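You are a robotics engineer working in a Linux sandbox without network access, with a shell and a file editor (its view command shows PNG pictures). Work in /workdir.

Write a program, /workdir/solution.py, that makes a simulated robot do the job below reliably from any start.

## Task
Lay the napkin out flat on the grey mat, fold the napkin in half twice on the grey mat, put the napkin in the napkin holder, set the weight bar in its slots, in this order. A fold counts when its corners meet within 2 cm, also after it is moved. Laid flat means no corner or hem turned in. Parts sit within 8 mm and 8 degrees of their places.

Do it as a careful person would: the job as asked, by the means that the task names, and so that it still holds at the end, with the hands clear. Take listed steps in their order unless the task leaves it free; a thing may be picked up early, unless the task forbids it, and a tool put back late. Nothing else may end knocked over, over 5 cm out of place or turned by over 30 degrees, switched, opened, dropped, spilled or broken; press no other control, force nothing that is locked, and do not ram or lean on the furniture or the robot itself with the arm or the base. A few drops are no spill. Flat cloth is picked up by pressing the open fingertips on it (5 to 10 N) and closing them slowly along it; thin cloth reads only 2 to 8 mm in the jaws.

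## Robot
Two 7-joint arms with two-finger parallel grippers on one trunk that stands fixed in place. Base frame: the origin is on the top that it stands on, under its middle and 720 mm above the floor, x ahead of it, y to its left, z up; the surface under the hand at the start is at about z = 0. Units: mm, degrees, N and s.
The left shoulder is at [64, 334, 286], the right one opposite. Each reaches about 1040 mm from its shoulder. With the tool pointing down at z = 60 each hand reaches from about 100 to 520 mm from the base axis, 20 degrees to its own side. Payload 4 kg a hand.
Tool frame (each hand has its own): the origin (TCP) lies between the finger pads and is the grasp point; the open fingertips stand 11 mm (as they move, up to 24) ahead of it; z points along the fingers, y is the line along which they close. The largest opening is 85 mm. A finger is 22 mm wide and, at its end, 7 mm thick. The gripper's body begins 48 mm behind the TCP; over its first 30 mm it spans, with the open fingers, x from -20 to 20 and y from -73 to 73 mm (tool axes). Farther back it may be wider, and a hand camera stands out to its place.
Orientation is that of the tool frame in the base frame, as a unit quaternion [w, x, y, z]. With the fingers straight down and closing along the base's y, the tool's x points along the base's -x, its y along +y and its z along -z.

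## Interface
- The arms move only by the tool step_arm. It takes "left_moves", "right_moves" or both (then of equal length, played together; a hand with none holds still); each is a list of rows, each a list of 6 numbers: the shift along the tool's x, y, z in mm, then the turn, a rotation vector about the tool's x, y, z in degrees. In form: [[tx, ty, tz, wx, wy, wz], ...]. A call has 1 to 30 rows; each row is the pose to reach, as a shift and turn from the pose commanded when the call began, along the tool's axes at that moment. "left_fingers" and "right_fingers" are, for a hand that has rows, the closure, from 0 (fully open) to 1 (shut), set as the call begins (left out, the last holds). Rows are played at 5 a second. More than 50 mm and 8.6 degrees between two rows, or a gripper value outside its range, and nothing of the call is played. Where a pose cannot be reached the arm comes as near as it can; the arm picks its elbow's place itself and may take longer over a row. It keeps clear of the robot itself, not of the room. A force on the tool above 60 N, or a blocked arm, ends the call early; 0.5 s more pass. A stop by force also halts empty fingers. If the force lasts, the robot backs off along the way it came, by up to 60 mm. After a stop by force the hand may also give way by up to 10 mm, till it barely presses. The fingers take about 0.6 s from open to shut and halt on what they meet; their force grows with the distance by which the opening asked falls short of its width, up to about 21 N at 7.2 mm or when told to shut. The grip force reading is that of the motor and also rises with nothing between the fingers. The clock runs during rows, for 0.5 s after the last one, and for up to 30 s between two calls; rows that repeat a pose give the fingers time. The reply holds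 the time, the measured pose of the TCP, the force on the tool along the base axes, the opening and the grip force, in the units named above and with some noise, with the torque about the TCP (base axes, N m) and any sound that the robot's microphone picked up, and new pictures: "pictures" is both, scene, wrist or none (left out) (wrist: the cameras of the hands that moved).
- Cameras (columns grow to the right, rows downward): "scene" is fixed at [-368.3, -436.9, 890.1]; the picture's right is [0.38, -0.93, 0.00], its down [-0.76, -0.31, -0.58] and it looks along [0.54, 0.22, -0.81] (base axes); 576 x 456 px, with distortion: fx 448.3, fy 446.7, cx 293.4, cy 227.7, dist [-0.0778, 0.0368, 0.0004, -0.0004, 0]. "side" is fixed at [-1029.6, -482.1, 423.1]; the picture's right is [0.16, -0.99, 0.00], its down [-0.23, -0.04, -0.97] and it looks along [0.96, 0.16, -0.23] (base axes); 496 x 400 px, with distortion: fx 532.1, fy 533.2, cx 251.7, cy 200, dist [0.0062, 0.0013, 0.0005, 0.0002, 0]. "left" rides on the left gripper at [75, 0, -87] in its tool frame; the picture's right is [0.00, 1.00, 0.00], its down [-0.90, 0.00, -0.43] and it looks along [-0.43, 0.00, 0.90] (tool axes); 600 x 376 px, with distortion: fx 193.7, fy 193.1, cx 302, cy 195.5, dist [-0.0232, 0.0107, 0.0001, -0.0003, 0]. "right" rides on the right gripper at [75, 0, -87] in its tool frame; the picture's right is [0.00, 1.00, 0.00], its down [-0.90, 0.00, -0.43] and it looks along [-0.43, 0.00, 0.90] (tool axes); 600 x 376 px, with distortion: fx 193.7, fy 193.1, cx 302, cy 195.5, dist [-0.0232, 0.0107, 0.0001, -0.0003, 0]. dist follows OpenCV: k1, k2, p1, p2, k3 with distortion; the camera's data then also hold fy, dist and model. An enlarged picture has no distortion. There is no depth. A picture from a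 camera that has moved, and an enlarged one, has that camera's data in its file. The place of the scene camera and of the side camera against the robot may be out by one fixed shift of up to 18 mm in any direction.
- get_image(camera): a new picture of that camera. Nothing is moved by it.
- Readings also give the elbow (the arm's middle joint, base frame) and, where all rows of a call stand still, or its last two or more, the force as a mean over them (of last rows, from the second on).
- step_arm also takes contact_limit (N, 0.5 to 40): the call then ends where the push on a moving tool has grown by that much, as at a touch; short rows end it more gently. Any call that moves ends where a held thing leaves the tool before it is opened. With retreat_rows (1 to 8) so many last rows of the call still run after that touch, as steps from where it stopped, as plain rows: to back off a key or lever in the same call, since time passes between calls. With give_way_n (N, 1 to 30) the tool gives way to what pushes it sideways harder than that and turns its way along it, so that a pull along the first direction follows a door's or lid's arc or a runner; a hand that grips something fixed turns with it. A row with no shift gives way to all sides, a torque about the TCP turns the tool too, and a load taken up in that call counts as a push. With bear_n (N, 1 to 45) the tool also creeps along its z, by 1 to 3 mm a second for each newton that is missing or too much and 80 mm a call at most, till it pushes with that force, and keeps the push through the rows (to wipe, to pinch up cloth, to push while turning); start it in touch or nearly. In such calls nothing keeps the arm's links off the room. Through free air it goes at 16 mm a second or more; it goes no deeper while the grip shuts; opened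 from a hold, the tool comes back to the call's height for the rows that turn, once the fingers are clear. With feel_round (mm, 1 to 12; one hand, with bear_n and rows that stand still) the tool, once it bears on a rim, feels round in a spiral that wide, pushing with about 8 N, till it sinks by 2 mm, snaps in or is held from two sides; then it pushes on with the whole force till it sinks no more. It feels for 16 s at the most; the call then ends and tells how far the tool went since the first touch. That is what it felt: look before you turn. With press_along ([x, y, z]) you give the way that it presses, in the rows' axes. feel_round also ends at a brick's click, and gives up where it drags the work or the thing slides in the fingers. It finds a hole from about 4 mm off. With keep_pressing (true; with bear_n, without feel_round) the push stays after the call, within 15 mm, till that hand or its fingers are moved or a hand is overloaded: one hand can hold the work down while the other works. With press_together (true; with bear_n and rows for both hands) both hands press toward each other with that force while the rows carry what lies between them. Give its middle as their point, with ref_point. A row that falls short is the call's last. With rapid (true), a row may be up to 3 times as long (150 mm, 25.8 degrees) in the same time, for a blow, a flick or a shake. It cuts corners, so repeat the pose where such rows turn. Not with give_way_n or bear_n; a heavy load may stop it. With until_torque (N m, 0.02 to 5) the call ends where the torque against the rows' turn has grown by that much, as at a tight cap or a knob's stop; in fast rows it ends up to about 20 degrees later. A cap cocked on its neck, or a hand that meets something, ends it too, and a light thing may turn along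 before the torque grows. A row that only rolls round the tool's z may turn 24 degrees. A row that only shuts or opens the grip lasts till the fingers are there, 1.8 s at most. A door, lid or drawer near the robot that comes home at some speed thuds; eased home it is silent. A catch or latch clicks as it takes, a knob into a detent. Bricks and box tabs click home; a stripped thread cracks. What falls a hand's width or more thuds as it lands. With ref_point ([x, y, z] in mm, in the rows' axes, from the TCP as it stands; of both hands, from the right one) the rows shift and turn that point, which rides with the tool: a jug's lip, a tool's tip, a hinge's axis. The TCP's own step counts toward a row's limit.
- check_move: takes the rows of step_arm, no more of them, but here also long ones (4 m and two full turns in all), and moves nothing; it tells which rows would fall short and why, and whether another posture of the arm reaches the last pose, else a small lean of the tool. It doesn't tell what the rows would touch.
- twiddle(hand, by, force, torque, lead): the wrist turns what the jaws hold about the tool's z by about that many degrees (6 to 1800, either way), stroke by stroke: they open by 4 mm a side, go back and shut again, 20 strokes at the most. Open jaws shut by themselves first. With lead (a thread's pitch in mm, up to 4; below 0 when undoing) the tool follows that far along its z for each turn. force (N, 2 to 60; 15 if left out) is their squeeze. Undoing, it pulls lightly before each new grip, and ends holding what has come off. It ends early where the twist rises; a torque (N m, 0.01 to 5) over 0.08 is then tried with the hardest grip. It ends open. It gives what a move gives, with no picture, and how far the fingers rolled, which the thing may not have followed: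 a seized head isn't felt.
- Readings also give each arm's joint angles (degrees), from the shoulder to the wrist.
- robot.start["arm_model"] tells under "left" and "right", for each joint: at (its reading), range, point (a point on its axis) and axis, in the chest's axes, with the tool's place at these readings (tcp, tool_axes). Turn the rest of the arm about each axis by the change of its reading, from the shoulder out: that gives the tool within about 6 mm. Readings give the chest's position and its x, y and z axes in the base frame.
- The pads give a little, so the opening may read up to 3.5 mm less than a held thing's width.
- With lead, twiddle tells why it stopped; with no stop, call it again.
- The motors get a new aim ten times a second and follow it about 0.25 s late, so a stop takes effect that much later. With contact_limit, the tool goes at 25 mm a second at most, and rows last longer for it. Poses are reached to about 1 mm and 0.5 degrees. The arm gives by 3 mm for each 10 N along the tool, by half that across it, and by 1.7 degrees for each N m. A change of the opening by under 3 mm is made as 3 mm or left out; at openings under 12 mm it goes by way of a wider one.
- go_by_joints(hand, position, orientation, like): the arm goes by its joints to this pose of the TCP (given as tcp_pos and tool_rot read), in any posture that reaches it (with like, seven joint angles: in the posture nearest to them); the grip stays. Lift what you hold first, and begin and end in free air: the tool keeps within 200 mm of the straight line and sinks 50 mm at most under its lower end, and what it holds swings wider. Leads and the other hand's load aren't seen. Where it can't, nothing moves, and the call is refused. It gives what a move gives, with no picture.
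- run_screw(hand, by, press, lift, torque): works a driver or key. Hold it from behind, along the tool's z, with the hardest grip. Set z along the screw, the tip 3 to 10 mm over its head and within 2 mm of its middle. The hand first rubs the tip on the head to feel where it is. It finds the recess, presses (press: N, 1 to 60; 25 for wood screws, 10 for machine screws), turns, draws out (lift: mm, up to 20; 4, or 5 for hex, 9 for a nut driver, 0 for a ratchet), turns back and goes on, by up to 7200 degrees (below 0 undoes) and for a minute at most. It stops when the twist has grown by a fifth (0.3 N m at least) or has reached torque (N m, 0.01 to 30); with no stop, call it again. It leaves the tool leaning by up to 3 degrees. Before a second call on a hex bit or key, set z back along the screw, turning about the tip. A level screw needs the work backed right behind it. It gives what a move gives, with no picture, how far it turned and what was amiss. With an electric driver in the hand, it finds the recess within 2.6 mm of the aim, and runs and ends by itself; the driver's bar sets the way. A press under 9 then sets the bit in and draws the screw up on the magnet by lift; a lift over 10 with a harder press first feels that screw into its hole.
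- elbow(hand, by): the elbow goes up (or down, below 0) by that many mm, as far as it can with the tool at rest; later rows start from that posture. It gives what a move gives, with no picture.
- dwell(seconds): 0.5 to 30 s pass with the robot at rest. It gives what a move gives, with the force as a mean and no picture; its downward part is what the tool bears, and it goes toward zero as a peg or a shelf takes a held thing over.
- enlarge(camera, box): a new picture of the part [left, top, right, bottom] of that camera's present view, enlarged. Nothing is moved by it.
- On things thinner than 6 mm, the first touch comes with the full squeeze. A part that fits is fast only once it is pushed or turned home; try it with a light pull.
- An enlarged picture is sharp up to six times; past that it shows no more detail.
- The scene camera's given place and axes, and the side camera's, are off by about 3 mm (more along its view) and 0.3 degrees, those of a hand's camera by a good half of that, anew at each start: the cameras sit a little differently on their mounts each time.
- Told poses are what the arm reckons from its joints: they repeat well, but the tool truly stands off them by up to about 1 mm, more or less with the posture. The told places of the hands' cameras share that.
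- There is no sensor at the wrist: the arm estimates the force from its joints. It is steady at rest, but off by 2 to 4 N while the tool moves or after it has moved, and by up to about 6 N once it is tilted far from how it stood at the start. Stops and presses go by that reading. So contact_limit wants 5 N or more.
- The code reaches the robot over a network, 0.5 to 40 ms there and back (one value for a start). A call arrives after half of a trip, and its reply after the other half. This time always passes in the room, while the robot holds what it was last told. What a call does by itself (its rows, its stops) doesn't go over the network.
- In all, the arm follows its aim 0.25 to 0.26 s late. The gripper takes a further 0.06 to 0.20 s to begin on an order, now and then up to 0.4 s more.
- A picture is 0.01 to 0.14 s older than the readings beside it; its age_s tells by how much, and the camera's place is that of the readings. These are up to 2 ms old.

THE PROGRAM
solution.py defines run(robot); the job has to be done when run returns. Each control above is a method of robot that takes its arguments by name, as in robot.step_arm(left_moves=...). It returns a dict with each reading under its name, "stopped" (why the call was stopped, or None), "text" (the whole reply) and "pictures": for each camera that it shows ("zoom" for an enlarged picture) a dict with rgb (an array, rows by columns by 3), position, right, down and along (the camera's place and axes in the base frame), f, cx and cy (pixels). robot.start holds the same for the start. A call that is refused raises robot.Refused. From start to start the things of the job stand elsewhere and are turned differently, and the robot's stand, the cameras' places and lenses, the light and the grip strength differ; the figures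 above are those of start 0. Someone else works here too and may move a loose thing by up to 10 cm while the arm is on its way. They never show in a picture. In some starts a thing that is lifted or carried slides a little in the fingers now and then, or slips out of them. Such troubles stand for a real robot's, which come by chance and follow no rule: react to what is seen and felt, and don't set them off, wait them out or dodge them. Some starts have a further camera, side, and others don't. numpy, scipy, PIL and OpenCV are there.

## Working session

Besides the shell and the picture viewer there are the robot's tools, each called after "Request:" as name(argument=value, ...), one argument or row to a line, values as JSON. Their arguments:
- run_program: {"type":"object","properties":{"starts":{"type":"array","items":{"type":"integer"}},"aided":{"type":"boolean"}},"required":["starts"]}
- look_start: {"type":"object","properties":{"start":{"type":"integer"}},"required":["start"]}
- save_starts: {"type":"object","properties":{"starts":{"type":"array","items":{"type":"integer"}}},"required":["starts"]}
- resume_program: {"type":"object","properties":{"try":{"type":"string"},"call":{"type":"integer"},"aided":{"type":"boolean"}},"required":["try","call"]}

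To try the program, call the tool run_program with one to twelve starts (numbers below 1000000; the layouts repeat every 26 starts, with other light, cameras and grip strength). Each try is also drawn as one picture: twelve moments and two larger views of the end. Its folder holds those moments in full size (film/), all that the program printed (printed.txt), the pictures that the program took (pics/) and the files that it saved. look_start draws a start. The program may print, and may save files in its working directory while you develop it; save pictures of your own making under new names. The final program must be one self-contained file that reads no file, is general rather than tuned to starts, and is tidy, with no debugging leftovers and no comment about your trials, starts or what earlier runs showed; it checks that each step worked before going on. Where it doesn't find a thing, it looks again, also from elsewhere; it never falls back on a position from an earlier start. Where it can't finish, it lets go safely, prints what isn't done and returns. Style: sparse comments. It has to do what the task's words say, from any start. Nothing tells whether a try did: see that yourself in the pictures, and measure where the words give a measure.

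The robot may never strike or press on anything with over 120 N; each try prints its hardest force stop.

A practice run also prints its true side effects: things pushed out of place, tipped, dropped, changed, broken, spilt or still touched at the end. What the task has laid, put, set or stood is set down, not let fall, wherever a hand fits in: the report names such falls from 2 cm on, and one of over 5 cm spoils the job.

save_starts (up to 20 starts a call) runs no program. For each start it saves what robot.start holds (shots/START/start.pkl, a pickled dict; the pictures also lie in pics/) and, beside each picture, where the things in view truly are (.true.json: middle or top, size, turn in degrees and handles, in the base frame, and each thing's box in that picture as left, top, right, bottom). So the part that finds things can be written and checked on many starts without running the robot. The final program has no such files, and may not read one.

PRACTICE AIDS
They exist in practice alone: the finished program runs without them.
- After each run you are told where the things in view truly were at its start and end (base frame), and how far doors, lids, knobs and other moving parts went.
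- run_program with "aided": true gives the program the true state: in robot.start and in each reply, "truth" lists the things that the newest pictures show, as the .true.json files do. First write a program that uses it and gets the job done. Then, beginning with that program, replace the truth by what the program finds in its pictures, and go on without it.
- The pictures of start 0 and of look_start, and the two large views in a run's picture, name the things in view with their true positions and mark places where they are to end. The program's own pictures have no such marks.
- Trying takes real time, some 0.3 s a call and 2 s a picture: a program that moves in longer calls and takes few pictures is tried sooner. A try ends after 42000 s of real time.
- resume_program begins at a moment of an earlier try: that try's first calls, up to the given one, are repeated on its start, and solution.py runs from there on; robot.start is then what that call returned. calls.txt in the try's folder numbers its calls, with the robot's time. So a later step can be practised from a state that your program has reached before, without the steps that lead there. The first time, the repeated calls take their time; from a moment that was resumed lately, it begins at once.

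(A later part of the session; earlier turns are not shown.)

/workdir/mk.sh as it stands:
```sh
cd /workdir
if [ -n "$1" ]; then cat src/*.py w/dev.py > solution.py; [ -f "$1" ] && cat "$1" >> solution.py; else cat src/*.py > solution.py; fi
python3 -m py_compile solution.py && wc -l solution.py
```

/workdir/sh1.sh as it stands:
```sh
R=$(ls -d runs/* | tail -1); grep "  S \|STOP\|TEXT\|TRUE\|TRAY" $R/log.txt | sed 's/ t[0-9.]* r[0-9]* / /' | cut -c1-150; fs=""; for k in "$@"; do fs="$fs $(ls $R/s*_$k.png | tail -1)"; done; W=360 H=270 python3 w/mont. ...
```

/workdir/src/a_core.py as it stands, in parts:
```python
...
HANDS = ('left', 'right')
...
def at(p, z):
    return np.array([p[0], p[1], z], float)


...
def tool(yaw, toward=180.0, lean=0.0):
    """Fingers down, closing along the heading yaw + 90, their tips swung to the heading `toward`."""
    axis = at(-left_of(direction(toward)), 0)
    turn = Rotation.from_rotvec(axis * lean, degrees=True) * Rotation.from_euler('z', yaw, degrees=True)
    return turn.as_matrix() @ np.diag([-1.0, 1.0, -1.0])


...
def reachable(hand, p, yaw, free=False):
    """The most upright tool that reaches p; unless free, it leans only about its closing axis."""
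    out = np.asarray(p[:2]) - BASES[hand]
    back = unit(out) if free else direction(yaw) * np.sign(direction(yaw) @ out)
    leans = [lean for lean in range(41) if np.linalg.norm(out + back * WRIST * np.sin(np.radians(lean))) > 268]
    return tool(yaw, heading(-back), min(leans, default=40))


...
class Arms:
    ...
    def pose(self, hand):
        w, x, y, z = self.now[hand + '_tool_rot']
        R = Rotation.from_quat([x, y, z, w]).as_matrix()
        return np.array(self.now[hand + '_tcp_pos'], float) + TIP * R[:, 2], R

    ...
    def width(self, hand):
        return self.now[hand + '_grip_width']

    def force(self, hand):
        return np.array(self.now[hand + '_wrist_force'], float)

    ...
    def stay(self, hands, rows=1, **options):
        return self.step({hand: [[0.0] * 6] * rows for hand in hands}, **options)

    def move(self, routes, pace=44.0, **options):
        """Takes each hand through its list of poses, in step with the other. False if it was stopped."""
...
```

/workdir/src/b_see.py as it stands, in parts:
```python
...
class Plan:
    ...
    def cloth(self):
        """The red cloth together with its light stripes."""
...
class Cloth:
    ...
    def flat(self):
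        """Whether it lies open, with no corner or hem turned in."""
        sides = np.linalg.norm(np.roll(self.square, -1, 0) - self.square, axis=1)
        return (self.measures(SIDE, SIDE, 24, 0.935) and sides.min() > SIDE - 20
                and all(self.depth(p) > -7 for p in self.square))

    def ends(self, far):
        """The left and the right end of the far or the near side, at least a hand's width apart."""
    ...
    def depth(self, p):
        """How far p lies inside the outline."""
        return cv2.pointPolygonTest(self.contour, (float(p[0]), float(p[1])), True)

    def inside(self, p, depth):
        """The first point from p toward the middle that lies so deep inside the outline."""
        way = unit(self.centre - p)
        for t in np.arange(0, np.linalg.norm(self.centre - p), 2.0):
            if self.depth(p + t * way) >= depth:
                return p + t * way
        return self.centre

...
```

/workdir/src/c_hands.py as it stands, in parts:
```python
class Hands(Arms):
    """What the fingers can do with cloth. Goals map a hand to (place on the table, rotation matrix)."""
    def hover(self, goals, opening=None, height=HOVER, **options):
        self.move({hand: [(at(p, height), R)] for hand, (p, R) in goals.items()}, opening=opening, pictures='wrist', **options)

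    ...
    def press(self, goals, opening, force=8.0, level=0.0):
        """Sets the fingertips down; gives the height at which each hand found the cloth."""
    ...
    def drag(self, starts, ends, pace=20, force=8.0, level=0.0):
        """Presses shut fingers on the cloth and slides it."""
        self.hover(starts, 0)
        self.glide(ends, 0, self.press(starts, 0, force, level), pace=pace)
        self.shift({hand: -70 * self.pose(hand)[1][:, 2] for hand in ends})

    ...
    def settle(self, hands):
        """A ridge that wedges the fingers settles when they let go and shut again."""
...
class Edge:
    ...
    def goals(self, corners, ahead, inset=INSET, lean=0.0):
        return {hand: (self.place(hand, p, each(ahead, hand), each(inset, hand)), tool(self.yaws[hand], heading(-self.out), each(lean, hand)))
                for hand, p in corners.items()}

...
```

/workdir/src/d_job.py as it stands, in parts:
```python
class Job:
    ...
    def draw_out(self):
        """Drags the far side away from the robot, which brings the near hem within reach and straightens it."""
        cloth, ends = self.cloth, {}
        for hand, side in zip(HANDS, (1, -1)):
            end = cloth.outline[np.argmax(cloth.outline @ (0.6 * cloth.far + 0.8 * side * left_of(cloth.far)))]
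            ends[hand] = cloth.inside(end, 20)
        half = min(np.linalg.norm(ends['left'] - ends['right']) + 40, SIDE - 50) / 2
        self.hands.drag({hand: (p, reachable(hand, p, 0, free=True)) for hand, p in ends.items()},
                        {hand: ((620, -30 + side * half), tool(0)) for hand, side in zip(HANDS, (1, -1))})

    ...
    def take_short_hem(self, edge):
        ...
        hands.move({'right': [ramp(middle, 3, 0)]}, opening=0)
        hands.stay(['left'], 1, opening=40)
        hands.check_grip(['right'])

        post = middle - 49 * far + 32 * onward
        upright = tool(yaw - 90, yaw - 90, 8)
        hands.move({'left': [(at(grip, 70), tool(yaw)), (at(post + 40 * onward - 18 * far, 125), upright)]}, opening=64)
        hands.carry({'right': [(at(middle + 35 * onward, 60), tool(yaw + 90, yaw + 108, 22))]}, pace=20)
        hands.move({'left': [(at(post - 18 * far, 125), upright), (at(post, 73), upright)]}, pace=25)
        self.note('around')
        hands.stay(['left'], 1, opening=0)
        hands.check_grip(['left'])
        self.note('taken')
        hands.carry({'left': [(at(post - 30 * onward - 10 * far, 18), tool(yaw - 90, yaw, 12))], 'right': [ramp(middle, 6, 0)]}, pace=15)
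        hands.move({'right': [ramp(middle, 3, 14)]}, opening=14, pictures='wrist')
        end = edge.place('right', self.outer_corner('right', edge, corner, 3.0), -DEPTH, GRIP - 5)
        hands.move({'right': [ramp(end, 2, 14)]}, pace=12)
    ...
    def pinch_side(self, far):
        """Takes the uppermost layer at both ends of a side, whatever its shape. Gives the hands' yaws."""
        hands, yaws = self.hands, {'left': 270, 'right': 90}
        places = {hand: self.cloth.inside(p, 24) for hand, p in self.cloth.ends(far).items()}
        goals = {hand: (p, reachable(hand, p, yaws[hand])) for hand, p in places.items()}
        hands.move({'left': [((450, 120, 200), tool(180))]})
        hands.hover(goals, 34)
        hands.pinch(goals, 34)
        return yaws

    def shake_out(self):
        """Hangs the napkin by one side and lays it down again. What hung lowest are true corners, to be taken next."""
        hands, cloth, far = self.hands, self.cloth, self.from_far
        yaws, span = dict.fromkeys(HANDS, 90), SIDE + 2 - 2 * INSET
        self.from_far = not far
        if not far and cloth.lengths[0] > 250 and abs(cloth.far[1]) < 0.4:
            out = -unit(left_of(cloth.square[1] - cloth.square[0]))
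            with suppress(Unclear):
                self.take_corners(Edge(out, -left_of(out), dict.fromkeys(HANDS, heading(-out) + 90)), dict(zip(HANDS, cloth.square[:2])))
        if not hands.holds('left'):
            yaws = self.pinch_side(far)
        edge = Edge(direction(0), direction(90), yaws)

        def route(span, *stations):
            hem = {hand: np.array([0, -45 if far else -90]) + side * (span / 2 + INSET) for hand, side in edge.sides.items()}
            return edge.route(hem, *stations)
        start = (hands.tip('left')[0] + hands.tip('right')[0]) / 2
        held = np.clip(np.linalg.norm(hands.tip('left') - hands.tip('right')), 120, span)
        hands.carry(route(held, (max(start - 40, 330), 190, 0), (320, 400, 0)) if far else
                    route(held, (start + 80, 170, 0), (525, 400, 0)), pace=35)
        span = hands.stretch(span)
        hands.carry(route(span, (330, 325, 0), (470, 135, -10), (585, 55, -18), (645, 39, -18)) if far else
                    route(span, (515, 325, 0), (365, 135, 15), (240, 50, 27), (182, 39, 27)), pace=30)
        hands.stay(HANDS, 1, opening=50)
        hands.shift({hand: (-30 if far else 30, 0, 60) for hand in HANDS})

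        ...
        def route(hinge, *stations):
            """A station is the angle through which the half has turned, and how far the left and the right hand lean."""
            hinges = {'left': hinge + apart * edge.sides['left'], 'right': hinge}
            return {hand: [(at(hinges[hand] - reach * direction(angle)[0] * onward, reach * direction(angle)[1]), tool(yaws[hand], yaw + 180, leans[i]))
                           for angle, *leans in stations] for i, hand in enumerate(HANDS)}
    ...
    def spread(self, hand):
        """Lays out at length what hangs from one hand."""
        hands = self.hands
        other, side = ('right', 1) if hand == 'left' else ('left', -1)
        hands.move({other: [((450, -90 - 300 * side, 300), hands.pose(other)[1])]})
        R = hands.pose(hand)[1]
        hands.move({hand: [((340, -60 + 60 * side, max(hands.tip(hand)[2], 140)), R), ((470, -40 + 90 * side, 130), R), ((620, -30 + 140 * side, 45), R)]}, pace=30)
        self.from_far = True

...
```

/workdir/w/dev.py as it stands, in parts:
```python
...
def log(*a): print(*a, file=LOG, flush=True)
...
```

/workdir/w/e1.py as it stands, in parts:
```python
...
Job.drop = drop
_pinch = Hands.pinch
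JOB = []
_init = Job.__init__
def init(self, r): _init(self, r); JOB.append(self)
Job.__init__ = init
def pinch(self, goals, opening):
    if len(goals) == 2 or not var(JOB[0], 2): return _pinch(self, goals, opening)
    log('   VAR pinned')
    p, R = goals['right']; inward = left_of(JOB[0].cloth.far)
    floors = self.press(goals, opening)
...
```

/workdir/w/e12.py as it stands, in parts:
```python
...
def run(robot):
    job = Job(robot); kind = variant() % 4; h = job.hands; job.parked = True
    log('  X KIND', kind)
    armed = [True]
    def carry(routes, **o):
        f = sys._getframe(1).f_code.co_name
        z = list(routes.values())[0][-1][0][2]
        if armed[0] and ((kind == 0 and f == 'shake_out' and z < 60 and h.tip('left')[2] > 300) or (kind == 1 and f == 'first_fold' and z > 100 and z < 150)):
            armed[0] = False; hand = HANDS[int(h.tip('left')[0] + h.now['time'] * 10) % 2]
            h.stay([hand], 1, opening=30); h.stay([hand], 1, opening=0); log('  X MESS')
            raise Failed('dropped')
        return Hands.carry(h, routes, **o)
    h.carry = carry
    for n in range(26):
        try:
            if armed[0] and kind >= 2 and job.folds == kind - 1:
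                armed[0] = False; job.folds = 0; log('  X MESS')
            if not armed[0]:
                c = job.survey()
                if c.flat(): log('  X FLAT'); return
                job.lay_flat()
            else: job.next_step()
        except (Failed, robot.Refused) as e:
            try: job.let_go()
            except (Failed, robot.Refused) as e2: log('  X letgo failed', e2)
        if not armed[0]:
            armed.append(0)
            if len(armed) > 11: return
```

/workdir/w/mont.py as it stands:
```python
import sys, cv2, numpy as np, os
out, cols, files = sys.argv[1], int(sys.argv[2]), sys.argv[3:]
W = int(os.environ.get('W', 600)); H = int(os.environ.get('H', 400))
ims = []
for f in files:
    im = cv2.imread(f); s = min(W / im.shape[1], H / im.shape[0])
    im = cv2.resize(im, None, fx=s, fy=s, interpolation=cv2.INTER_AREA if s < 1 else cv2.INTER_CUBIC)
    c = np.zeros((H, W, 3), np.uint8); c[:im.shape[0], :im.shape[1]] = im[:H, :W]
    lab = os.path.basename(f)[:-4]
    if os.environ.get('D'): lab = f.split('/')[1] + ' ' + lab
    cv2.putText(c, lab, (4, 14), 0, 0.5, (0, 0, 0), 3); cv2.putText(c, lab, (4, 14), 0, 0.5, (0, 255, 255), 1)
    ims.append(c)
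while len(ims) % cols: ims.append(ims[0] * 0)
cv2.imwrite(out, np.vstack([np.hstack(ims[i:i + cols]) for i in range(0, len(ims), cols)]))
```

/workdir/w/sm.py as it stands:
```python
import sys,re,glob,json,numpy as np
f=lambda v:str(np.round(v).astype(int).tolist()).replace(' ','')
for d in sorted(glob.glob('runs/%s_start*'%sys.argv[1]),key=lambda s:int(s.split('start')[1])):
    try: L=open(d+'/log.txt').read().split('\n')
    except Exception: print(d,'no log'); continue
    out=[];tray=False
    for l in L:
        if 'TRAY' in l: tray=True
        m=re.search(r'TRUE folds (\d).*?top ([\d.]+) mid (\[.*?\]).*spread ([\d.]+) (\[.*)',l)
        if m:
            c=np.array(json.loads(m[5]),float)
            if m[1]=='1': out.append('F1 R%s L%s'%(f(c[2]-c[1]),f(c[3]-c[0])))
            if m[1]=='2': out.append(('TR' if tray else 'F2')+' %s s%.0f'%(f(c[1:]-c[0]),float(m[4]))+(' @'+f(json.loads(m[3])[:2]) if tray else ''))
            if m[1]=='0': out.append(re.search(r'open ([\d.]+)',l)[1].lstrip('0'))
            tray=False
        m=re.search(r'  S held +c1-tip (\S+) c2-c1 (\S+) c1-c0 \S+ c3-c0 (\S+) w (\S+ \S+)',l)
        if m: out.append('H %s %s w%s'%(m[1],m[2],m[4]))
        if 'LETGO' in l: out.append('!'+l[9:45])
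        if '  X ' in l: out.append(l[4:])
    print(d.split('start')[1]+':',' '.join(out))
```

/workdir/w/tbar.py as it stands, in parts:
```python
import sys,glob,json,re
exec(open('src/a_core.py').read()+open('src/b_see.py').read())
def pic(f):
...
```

View /workdir/w/m0.png

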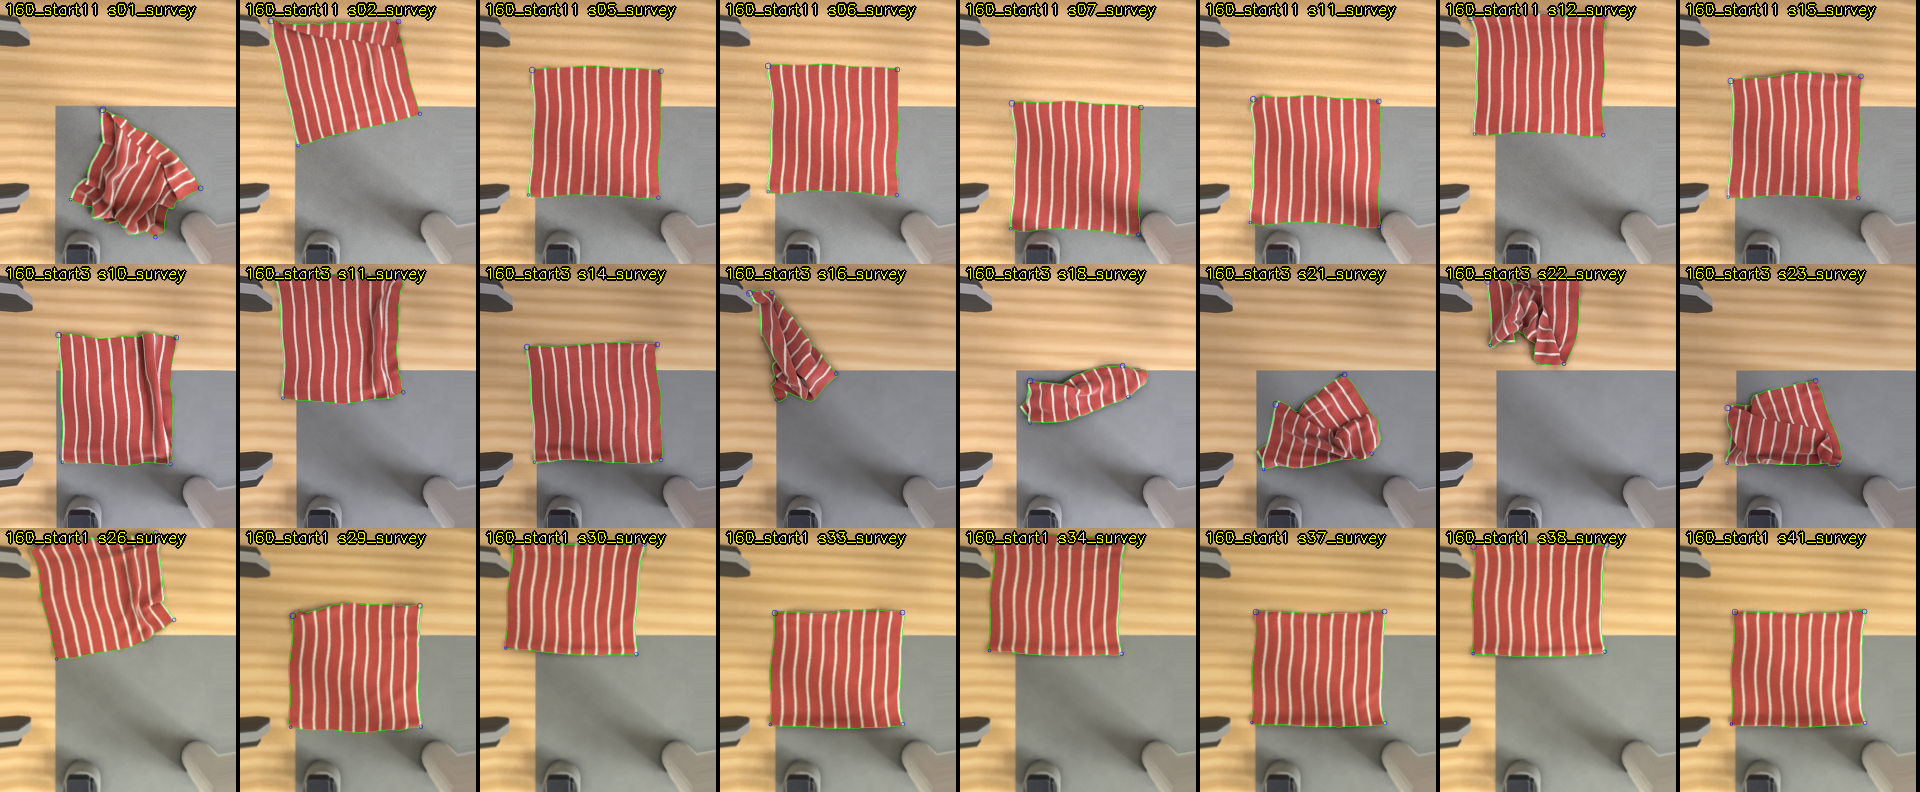

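```bash
cd /workdir; f(){ sed 's/ t[0-9.]* r[0-9]* / /; s/F\[[-0-9,]*\] //g; s/|.*STOP/STOP/; s/|.*//; s/out of reach, approached as far as the arm can//' | cut -c1-170; }; grep "take_short_:\|TEXT\|swing" runs/160_start1/log.txt | f | grep -A18 -B10 -m1 "TEXT" | grep -v "^take_short_:[12] "; for s in 2 9; do echo == $s; grep -m1 -B3 "LETGO an arm" runs/160_start$s/log.txt | f; done; echo == 3; grep -B6 "letgo failed" runs/160_start3/log.txt | f; grep -h -B1 "LETGO the fingers" runs/160_start*/log.txt | grep -v "^--\|LETGO" | f
```

```text
take_short_:5    l[239,-257,44] w1.4 r[307,-356,60] w64.4 
take_short_:3    l[239,-257,44] w1.4 r[268,-308,32] w64.4 
take_short_:3    l[239,-257,44] w1.4 r[268,-262,32] w64.4 
take_short_:14   l[226,-207,126] w63.7 r[295,-277,9] w2.2 
take_short_:8    l[227,-207,125] w63.7 r[295,-243,60] w2.2 
take_short_:5    l[227,-233,125] w63.7 r[294,-242,59] w2.2 
    TEXT left hand : row 2 (row 2: the arm would meet the other arm; short by 14.0 mm and 0.0 degrees)
swing right [-29.2, 15.4, -1.3, 94.6, 0.0, 69.9, -61.9] 170.6
swing left [37.5, 14.8, -3.7, 70.0, -8.0, 87.5, 48.6] 173.2
take_short_:7    l[330,-100,121] w70.6 r[419,-401,150] w70.6 
take_short_:9    l[216,-232,74] w64.4 r[279,-354,60] w64.4 
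take_short_:5    l[219,-251,44] w1.4 r[279,-354,60] w64.4 
take_short_:3    l[219,-251,44] w1.4 r[243,-303,32] w64.4 
take_short_:3    l[219,-251,44] w1.4 r[245,-259,33] w64.4 
take_short_:14   l[209,-200,124] w63.7 r[271,-275,9] w2.2 
take_short_:8    l[209,-200,124] w63.7 r[275,-239,60] w2.2 
take_short_:5    l[225,-240,73] w63.7 r[274,-239,60] w2.2 
take_short_:8    l[210,-271,18] w2.2 r[272,-274,12] w2.2 
take_short_:7    l[213,-270,18] w2.2 r[347,-275,14] w14.0 
== 2
  X draw
hover:12         l[398,-34,101] w0.0 r[386,-133,96] w0.0 
    TEXT right hand : row 11 (row 11: the arm would meet the other arm; short by 17.0 mm and 3.0 degrees)
   LETGO an arm could not reach its place
== 9
pinch:1          l[440,126,3] w1.9 r[542,82,2] w0.7 
shake_out:16     l[516,-47,390] w1.9 r[530,-149,392] w0.7 
    TEXT left hand : row 16 (row 16: joint 6 at its end (1 is at the shoulder); short by 13.0 mm and 0.0 degrees)
   LETGO an arm could not reach its place
== 3
press:4          l[594,88,2] w34.4 r[457,-23,2] w34.4 
press:2          l[595,87,1] w34.8 r[457,-22,1] w34.8 
pinch:1          l[595,86,2] w1.6 r[458,-21,2] w0.8 
shake_out:15     l[321,41,395] w1.6 r[320,-132,396] w0.4 
   LETGO the fingers are empty
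spread:7         l[324,22,393] w1.6 r[393,-212,348] w0.4 STOP  6 (right hand): the arm was blocked; the commanded pose is now the measured one
  X letgo failed an arm was stopped: stopped in row 6 (right hand): the arm was blocked; the commanded pose is now the measured one
pinch:1          l[414,84,1] w0.0 r[401,-279,1] w1.8 
shake_out:1      l[456,83,68] w0.3 r[459,-237,70] w2.1 
shake_out:1      l[454,78,84] w0.0 r[439,-243,86] w2.1 
pinch:1          l[393,64,1] w0.0 r[388,-259,1] w2.0 
pinch:1          l[460,51,2] w2.0 r[456,-274,1] w0.0 
apart:1          l[320,86,397] w0.4 r[319,-177,396] w2.0 
pinch:1          l[497,-51,2] w0.0 r[565,-220,2] w2.0 
apart:1          l[321,124,395] w1.6 r[321,-216,396] w0.4 
shake_out:15     l[321,41,395] w1.6 r[320,-132,396] w0.4 
pinch:1          l[464,54,2] w0.0 r[471,-265,1] w2.0 
```

```bash
cd /workdir; python3 - <<'E'
p='src/b_see.py'; s=open(p).read()
s=s.replace("self.depth(p) > -7 for","self.depth(p) > -10 for")
open(p,'w').write(s)
p='src/d_job.py'; s=open(p).read()
s=s.replace('''route(held, (max(start - 40, 330), 190, 0), (320, 400, 0)) if far else
                    route(held, (start + 80, 170, 0), (525, 400, 0))''','''route(held, (max(start - 60, 330), 190, 0), (270, 400, 15)) if far else
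                    route(held, (min(start + 80, 560), 170, 0), (570, 400, -15))''')
s=s.replace('''route(span, (330, 325, 0), (470, 135, -10), (585, 55, -18), (645, 39, -18)) if far else
                    route(span, (515, 325, 0), (365, 135, 15), (240, 50, 27), (182, 39, 27))''','''route(span, (285, 330, 12), (350, 305, 0), (475, 160, -10), (590, 55, -18), (645, 39, -18)) if far else
                    route(span, (555, 330, -12), (490, 305, 0), (365, 160, 15), (240, 50, 27), (182, 39, 27))''')
s=s.replace("        hands.hover(goals, 34)\n        hands.pinch(goals, 34)","        hands.hover(goals, 40)\n        hands.pinch(goals, 40)").replace("self.cloth.inside(p, 24) for","self.cloth.inside(p, 26) for")
s=s.replace("(at(post - 18 * far, 125), upright), (at(post, 73), upright)]","(at(post + 14 * onward - 28 * far, 92), upright), (at(post, 73), upright)]")
s=s.replace('''        self.hands.drag({hand: (p, reachable(hand, p, 0, free=True)) for hand, p in ends.items()},
                        {hand: ((620, -30 + side * half), tool(0)) for hand, side in zip(HANDS, (1, -1))})''','''        goals = {hand: ((620, -30 + side * half), tool(0)) for hand, side in zip(HANDS, (1, -1))}
        if ends['left'][1] - ends['right'][1] < 175:
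            del ends['left'], goals['left']
        self.hands.drag({hand: (p, reachable(hand, p, 0, free=True)) for hand, p in ends.items()}, goals)''')
s=s.replace("hands.move({other: [((450, -90 - 300 * side, 300), hands.pose(other)[1])]})","hands.stay([other], 1, opening=40)\n        hands.move({other: [((450, -90 - 300 * side, 300), hands.pose(other)[1])]})")
open(p,'w').write(s)
p='w/dev.py'; s=open(p).read()
s+='''
_pinch = Hands.pinch
def pinch(self, goals, opening):
    self.press(goals, opening); pre = {h: (np.degrees(np.arcsin(self.pose(h)[1][2, 1])), np.degrees(np.arcsin(goals[h][1][2, 1])), self.force(h)[2]) for h in goals}
    self.stay(goals, 1, bear_n=8.0, opening=0)
    for h in goals: log('  P', sys._getframe(1).f_code.co_name, sys._getframe(2).f_code.co_name if sys._getframe(1).f_code.co_name != 'plough' else sys._getframe(3).f_code.co_name, h, '%.2f %.2f %.1f' % pre[h], self.width(h))
    self.settle(goals)
Hands.pinch = pinch
'''
open(p,'w').write(s)
E
sed -i 's/if len(armed) > 11/if len(armed) > 8/' w/e12.py; echo 0 > w/variant.txt; sh mk.sh w/e12.py
```

```text
1310 solution.py
```

Request:
run_program(
  starts=[0,1,2,3,4,6,9,10,11,12],
  aided=true,
)

```text
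start 0: the program ran to its end; ended at 204 s after 98 calls; force stops 0; side effects: none; picture: runs/161_start0/film.png
truly, at the start (base frame, mm): napkin middle [184.0, -89.0, 10.0], its own corners [[99.0, 96.0, 8.0], [20.0, -163.0, 1.0], [156.0, -241.0, 4.0], [326.0, 29.0, 2.0]], 57% lying open; grey mat top [182.0, -180.0, 0.0], turned -90.0 degrees; napkin holder top [100.0, -580.0, 4.0], turned -90.0 degrees; weight bar middle [299.0, -519.0, 17.0], turned -112.0 degrees
truly, at the end (base frame, mm): napkin middle [335.0, -94.0, 1.0], its own corners [[142.0, 98.0, 1.0], [145.0, -281.0, 1.0], [519.0, -277.0, 1.0], [514.0, 96.0, 2.0]], 100% lying open; grey mat top [182.0, -180.0, 0.0], turned -90.0 degrees; napkin holder top [100.0, -580.0, 4.0], turned -90.0 degrees; weight bar middle [299.0, -519.0, 17.0], turned -112.0 degrees; napkin holder middle [100.0, -580.0, 21.0], turned -90.0 degrees

start 1: the program ran to its end; ended at 503 s after 223 calls; force stops 0; side effects: none; picture: runs/161_start1/film.png
truly, at the start (base frame, mm): napkin middle [239.0, -159.0, 11.0], its own corners [[129.0, 10.0, 8.0], [87.0, -256.0, 1.0], [210.0, -273.0, 13.0], [341.0, -21.0, 1.0]], 53% lying open; grey mat top [182.0, -180.0, 0.0], turned -90.0 degrees; napkin holder top [100.0, -580.0, 4.0], turned -90.0 degrees; weight bar middle [267.0, -630.0, 17.0], turned 90.0 degrees; napkin holder middle [100.0, -580.0, 21.0], turned -90.0 degrees
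truly, at the end (base frame, mm): napkin middle [550.0, -88.0, 4.0], its own corners [[410.0, -305.0, 1.0], [348.0, 59.0, 1.0], [656.0, 115.0, 1.0], [636.0, -203.0, 1.0]], 83% lying open; grey mat top [182.0, -180.0, 0.0], turned -90.0 degrees; napkin holder top [100.0, -580.0, 4.0], turned -90.0 degrees; weight bar middle [267.0, -630.0, 17.0], turned 90.0 degrees; plate rack leaflet middle [404.0, 120.0, -172.0], turned -90.0 degrees

start 2: the program ran to its end; ended at 185 s after 89 calls; force stops 0; side effects: none; picture: runs/161_start2/film.png
truly, at the start (base frame, mm): napkin middle [209.0, -63.0, 10.0], its own corners [[65.0, 79.0, 1.0], [72.0, -196.0, 1.0], [211.0, -198.0, 12.0], [352.0, 112.0, 24.0]], 56% lying open; grey mat top [182.0, -180.0, 0.0], turned -90.0 degrees; napkin holder top [100.0, -580.0, 4.0], turned -90.0 degrees; weight bar middle [273.0, -563.0, 17.0], turned -83.0 degrees; napkin holder middle [100.0, -580.0, 21.0], turned -90.0 degrees
truly, at the end (base frame, mm): napkin middle [422.0, 22.0, 13.0], its own corners [[621.0, 124.0, 11.0], [304.0, -4.0, 1.0], [457.0, -12.0, 1.0], [363.0, 39.0, 11.0]], 22% lying open; grey mat top [182.0, -180.0, 0.0], turned -90.0 degrees; napkin holder top [100.0, -580.0, 4.0], turned -90.0 degrees; weight bar middle [273.0, -563.0, 17.0], turned -83.0 degrees; plate rack leaflet middle [404.0, 120.0, -172.0], turned -90.0 degrees

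start 3: the program ran to its end; ended at 415 s after 166 calls; force stops 0; side effects: none; picture: runs/161_start3/film.png
truly, at the start (base frame, mm): napkin middle [221.0, -142.0, 11.0], its own corners [[81.0, -4.0, 1.0], [103.0, -277.0, 1.0], [221.0, -274.0, 2.0], [278.0, 8.0, 2.0]], 53% lying open; napkin holder top [100.0, -580.0, 4.0], turned -90.0 degrees; weight bar middle [293.0, -529.0, 17.0], turned -82.0 degrees
truly, at the end (base frame, mm): napkin middle [564.0, -64.0, 11.0], its own corners [[363.0, -47.0, 1.0], [526.0, -100.0, 1.0], [517.0, -127.0, 8.0], [602.0, 84.0, 1.0]], 41% lying open; grey mat top [182.0, -180.0, 0.0], turned -90.0 degrees; napkin holder top [100.0, -580.0, 4.0], turned -90.0 degrees; weight bar middle [293.0, -529.0, 17.0], turned -82.0 degrees; plate rack leaflet middle [404.0, 120.0, -172.0], turned -90.0 degrees

start 4: the program ran to its end; ended at 386 s after 168 calls; force stops 0; side effects: none; picture: runs/161_start4/film.png
truly, at the start (base frame, mm): napkin middle [215.0, -120.0, 10.0], its own corners [[74.0, 35.0, 1.0], [73.0, -244.0, 1.0], [212.0, -250.0, 13.0], [299.0, 17.0, 2.0]], 57% lying open; grey mat top [182.0, -180.0, 0.0], turned -90.0 degrees; napkin holder top [100.0, -580.0, 4.0], turned -90.0 degrees; weight bar middle [283.0, -641.0, 17.0], turned 79.0 degrees; napkin holder middle [100.0, -580.0, 21.0], turned -90.0 degrees
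truly, at the end (base frame, mm): napkin middle [524.0, -41.0, 2.0], its own corners [[340.0, 156.0, 1.0], [342.0, -212.0, 1.0], [642.0, -224.0, 3.0], [643.0, 143.0, 1.0]], 87% lying open; grey mat top [182.0, -180.0, 0.0], turned -90.0 degrees; napkin holder top [100.0, -580.0, 4.0], turned -90.0 degrees; weight bar middle [283.0, -641.0, 17.0], turned 79.0 degrees; plate rack leaflet middle [404.0, 120.0, -172.0], turned -90.0 degrees

start 6: the program ran to its end; ended at 210 s after 94 calls; force stops 0; side effects: none; picture: runs/161_start6/film.png
truly, at the start (base frame, mm): napkin middle [223.0, -140.0, 10.0], its own corners [[77.0, 4.0, 1.0], [87.0, -268.0, 1.0], [228.0, -286.0, 1.0], [293.0, 24.0, 1.0]], 55% lying open; grey mat top [182.0, -180.0, 0.0], turned -90.0 degrees; napkin holder top [100.0, -580.0, 4.0], turned -90.0 degrees; weight bar middle [298.0, -495.0, 17.0], turned -94.0 degrees
truly, at the end (base frame, mm): napkin middle [324.0, -87.0, 1.0], its own corners [[520.0, 101.0, 7.0], [496.0, -257.0, 25.0], [137.0, -271.0, 7.0], [149.0, 102.0, 1.0]], 98% lying open; grey mat top [182.0, -180.0, 0.0], turned -90.0 degrees; napkin holder top [100.0, -580.0, 4.0], turned -90.0 degrees; weight bar middle [298.0, -495.0, 17.0], turned -94.0 degrees; napkin holder middle [100.0, -580.0, 21.0], turned -90.0 degrees

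start 9: the program ran to its end; ended at 300 s after 139 calls; force stops 0; side effects: none; picture: runs/161_start9/film.png
truly, at the start (base frame, mm): napkin middle [263.0, -126.0, 12.0], its own corners [[169.0, 49.0, 1.0], [106.0, -214.0, 1.0], [229.0, -245.0, 19.0], [394.0, 11.0, 32.0]], 51% lying open; grey mat top [182.0, -180.0, 0.0], turned -90.0 degrees; napkin holder top [100.0, -580.0, 4.0], turned -90.0 degrees; weight bar middle [274.0, -534.0, 17.0], turned -89.0 degrees; napkin holder middle [100.0, -580.0, 21.0], turned -90.0 degrees
truly, at the end (base frame, mm): napkin middle [520.0, -66.0, 2.0], its own corners [[686.0, 148.0, 1.0], [634.0, -195.0, 1.0], [361.0, -271.0, 7.0], [324.0, 103.0, 1.0]], 93% lying open; grey mat top [182.0, -180.0, 0.0], turned -90.0 degrees; napkin holder top [100.0, -580.0, 4.0], turned -90.0 degrees; weight bar middle [274.0, -534.0, 17.0], turned -89.0 degrees; display turntable leaflet middle [604.0, -180.0, -172.0], turned -90.0 degrees; plate rack leaflet middle [404.0, 120.0, -172.0], turned -90.0 degrees

start 10: the program ran to its end; ended at 387 s after 187 calls; force stops 0; side effects: none; picture: runs/161_start10/film.png
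truly, at the start (base frame, mm): napkin middle [213.0, -107.0, 10.0], its own corners [[58.0, 20.0, 1.0], [100.0, -248.0, 1.0], [217.0, -226.0, 25.0], [264.0, 46.0, 2.0]], 54% lying open; grey mat top [182.0, -180.0, 0.0], turned -90.0 degrees; napkin holder top [100.0, -580.0, 4.0], turned -90.0 degrees; weight bar middle [275.0, -670.0, 17.0], turned 80.0 degrees; napkin holder middle [100.0, -580.0, 21.0], turned -90.0 degrees
truly, at the end (base frame, mm): napkin middle [333.0, -101.0, 1.0], its own corners [[142.0, 91.0, 1.0], [144.0, -286.0, 1.0], [514.0, -285.0, 1.0], [516.0, 83.0, 1.0]], 100% lying open; grey mat top [182.0, -180.0, 0.0], turned -90.0 degrees; napkin holder top [100.0, -580.0, 4.0], turned -90.0 degrees; weight bar middle [275.0, -670.0, 17.0], turned 80.0 degrees; napkin holder middle [100.0, -580.0, 21.0], turned -90.0 degrees

start 11: the program ran to its end; ended at 494 s after 225 calls; force stops 0; side effects: none; picture: runs/161_start11/film.png
truly, at the start (base frame, mm): napkin middle [199.0, -152.0, 10.0], its own corners [[139.0, 38.0, 1.0], [30.0, -213.0, 1.0], [144.0, -271.0, 18.0], [402.0, -52.0, 21.0]], 54% lying open; grey mat top [182.0, -180.0, 0.0], turned -90.0 degrees; napkin holder top [100.0, -580.0, 4.0], turned -90.0 degrees; weight bar middle [298.0, -572.0, 17.0], turned -77.0 degrees
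truly, at the end (base frame, mm): napkin middle [605.0, -28.0, 6.0], its own corners [[411.0, -50.0, 4.0], [581.0, 205.0, 6.0], [497.0, 4.0, 1.0], [673.0, -263.0, 10.0]], 52% lying open; grey mat top [182.0, -180.0, 0.0], turned -90.0 degrees; napkin holder top [100.0, -580.0, 4.0], turned -90.0 degrees; weight bar middle [298.0, -572.0, 17.0], turned -77.0 degrees

start 12: the program ran to its end; ended at 211 s after 102 calls; force stops 0; side effects: none; picture: runs/161_start12/film.png
truly, at the start (base frame, mm): napkin middle [193.0, -150.0, 11.0], its own corners [[129.0, 37.0, 1.0], [25.0, -216.0, 1.0], [153.0, -303.0, 2.0], [294.0, -48.0, 3.0]], 53% lying open; grey mat top [182.0, -180.0, 0.0], turned -90.0 degrees; napkin holder top [100.0, -580.0, 4.0], turned -90.0 degrees; weight bar middle [278.0, -510.0, 17.0], turned 93.0 degrees; napkin holder middle [100.0, -580.0, 21.0], turned -90.0 degrees
truly, at the end (base frame, mm): napkin middle [333.0, -130.0, 1.0], its own corners [[146.0, 68.0, 1.0], [178.0, -284.0, 1.0], [512.0, -317.0, 1.0], [514.0, 40.0, 14.0]], 98% lying open; grey mat top [182.0, -180.0, 0.0], turned -90.0 degrees; napkin holder top [100.0, -580.0, 4.0], turned -90.0 degrees; weight bar middle [278.0, -510.0, 17.0], turned 93.0 degrees; napkin holder middle [100.0, -580.0, 21.0], turned -90.0 degrees
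```

```bash
cd /workdir; cat > s.sh <<'E'
python3 /workdir/w/sm.py $1 | sed 's/ near/ n/g; s/ far/ f/g; s/ draw/ d/g; s/the fingers are empty/empty/g' | cut -c1-${2:-420}
E
sh s.sh 161; grep -h "  P " runs/161_start*/log.txt | python3 -c "
import sys,collections,numpy as np
d=collections.defaultdict(list)
for l in sys.stdin:
    p=l.split(); d[p[1],p[2],p[3]].append([float(p[4])-float(p[5]),float(p[6]),float(p[7])])
for k,v in sorted(d.items()):
    v=np.array(v); print(k,len(v),'tilt err %.2f+-%.2f'%(v[:,0].mean(),v[:,0].std()),'F %.1f'%v[:,1].mean(),'weak',v[v[:,2]<1.3].round(1).tolist())"
```

```text
0: KIND 2 .57 d .84 n 1.0 .98 .98 MESS .52 f .92 n 1.0 FLAT
1: KIND 3 .53 d .76 n 1.0 .98 .99 F1 R[4,4,-1] L[3,3,0] H [22,-20,18] [-1,0,1] w2.2 2.2 MESS .26 f .29 n .27 f .34 n .54 d .56 f .66 n .81 f
2: KIND 0 .56 d .8 n MESS !dropped .22 f !an arm was stopped: stopped in row 1 .22 n !an arm was stopped: stopped in row 1 .22 f !an arm could not reach its place .22 n !an arm was stopped: stopped in row 1 .22 f !an arm could not reach its place .22 n !an arm was stopped: stopped in row 1 .22 f !an arm could not reach its place
3: KIND 1 .53 d .75 n 1.0 .97 .98 MESS !dropped .29 f .38 n !empty .37 f .42 n !empty .18 f !an arm could not reach its place .19 n !an arm could not reach its place .2 f
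4: KIND 1 .57 d .8 n 1.0 .99 .99 MESS !dropped .37 f .47 n .82 f .8 n .96 f .86 n .94 f
6: KIND 0 .55 d .78 n MESS !dropped .34 f .64 n .96 f .95 n .98 FLAT
9: KIND 0 .51 d .76 n MESS !dropped .28 f .47 n .93 f .96 n .99 f .94 n 1.0 f
10: KIND 2 .54 d .73 n 1.0 .98 .99 !empty .97 f .92 n .99 f .9 n 1.0 .97 .97 MESS .5 f .93 n 1.0 FLAT
11: KIND 3 .54 d .82 n 1.0 .98 .98 !empty .97 F1 R[8,4,-1] L[5,0,-1] H [15,-19,18] [1,0,1] w2.1 2.1 MESS .27 f .33 n .56 d .56 f .49 n !empty .47 f .46 n !empty .48 f
12: KIND 1 .53 d .79 n 1.0 .97 .98 MESS !dropped .27 f .74 n .98 FLAT
('pinch_fold', 'take_short_hem', 'left') 2 tilt err 0.45+-0.20 F 7.7 weak []
('pinch_side', 'shake_out', 'left') 36 tilt err 0.08+-0.20 F 7.9 weak [[0.3, 7.8, 0.0], [0.3, 8.3, 0.0], [-0.1, 8.6, 0.8]]
('pinch_side', 'shake_out', 'right') 36 tilt err -0.14+-0.23 F 7.4 weak [[-0.2, 8.6, 0.0], [0.0, 9.0, 0.0], [0.1, 7.5, 0.0], [0.0, 6.6, 1.2]]
('plough', 'first_fold', 'left') 9 tilt err -0.32+-0.14 F 8.2 weak [[-0.3, 7.1, 0.0], [-0.3, 8.0, 0.0]]
('plough', 'first_fold', 'right') 9 tilt err -0.26+-0.10 F 7.2 weak []
('plough', 'shake_out', 'left') 23 tilt err 0.16+-0.17 F 7.9 weak []
('plough', 'shake_out', 'right') 23 tilt err 0.10+-0.14 F 7.8 weak []
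```

```bash
cd /workdir; f(){ sed 's/ t[0-9.]* r[0-9]* / /; s/F\[[-0-9,]*\] //g; s/|.*STOP/STOP/; s/|.*//; s/out of reach, approached as far as the arm can//' | cut -c1-170; }; grep -h -B2 "LETGO an arm" runs/161_start2/log.txt | f | head -7;  grep -h -B2 "LETGO an arm" runs/161_start3/log.txt | f | head -7; D=1 W=230 H=253 python3 w/mont.py w/m0.png 7 $(ls runs/161_start1/s*_survey.png | tail -7) $(ls runs/161_start3/s*_survey.png | tail -7) $(ls runs/161_start11/s*_survey.png | tail -7) $(ls runs/161_start4/s*_survey.png | tail -7)
```

```text
pinch_side:12    l[450,119,199] w85.2 r[420,-520,250] w85.2 
hover:13         l[488,64,90] w39.6 r[442,-54,94] w40.4 STOP  13 (left hand): the arm was blocked (arm near the other arm); the commanded pose is now the mea
   LETGO an arm was stopped: stopped in row 13 (left hand): the arm was blocked (arm near the other arm); the commanded pose is now the measured one
--
pinch_side:12    l[451,121,200] w85.2 r[420,-520,250] w85.2 
hover:13         l[449,116,208] w45.2 r[420,-520,250] w44.9 STOP  1 (left hand): the arm was blocked (upper arm on something outside); the commanded pose is now 
   LETGO an arm was stopped: stopped in row 1 (left hand): the arm was blocked (upper arm on something outside); the commanded pose is now the measured one
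shake_out:16     l[614,15,37] w2.0 r[561,-69,60] w2.0 
    TEXT left hand : row 2 (row 2: the arm would meet the other arm; short by 26.0 mm and 0.0 degrees)
   LETGO an arm could not reach its place
--
settle:1         l[496,-8,5] w3.6 r[544,-79,4] w4.0 
shake_out:13     l[561,-44,390] w2.4 r[575,-149,396] w4.0 
   LETGO an arm could not reach its place
```

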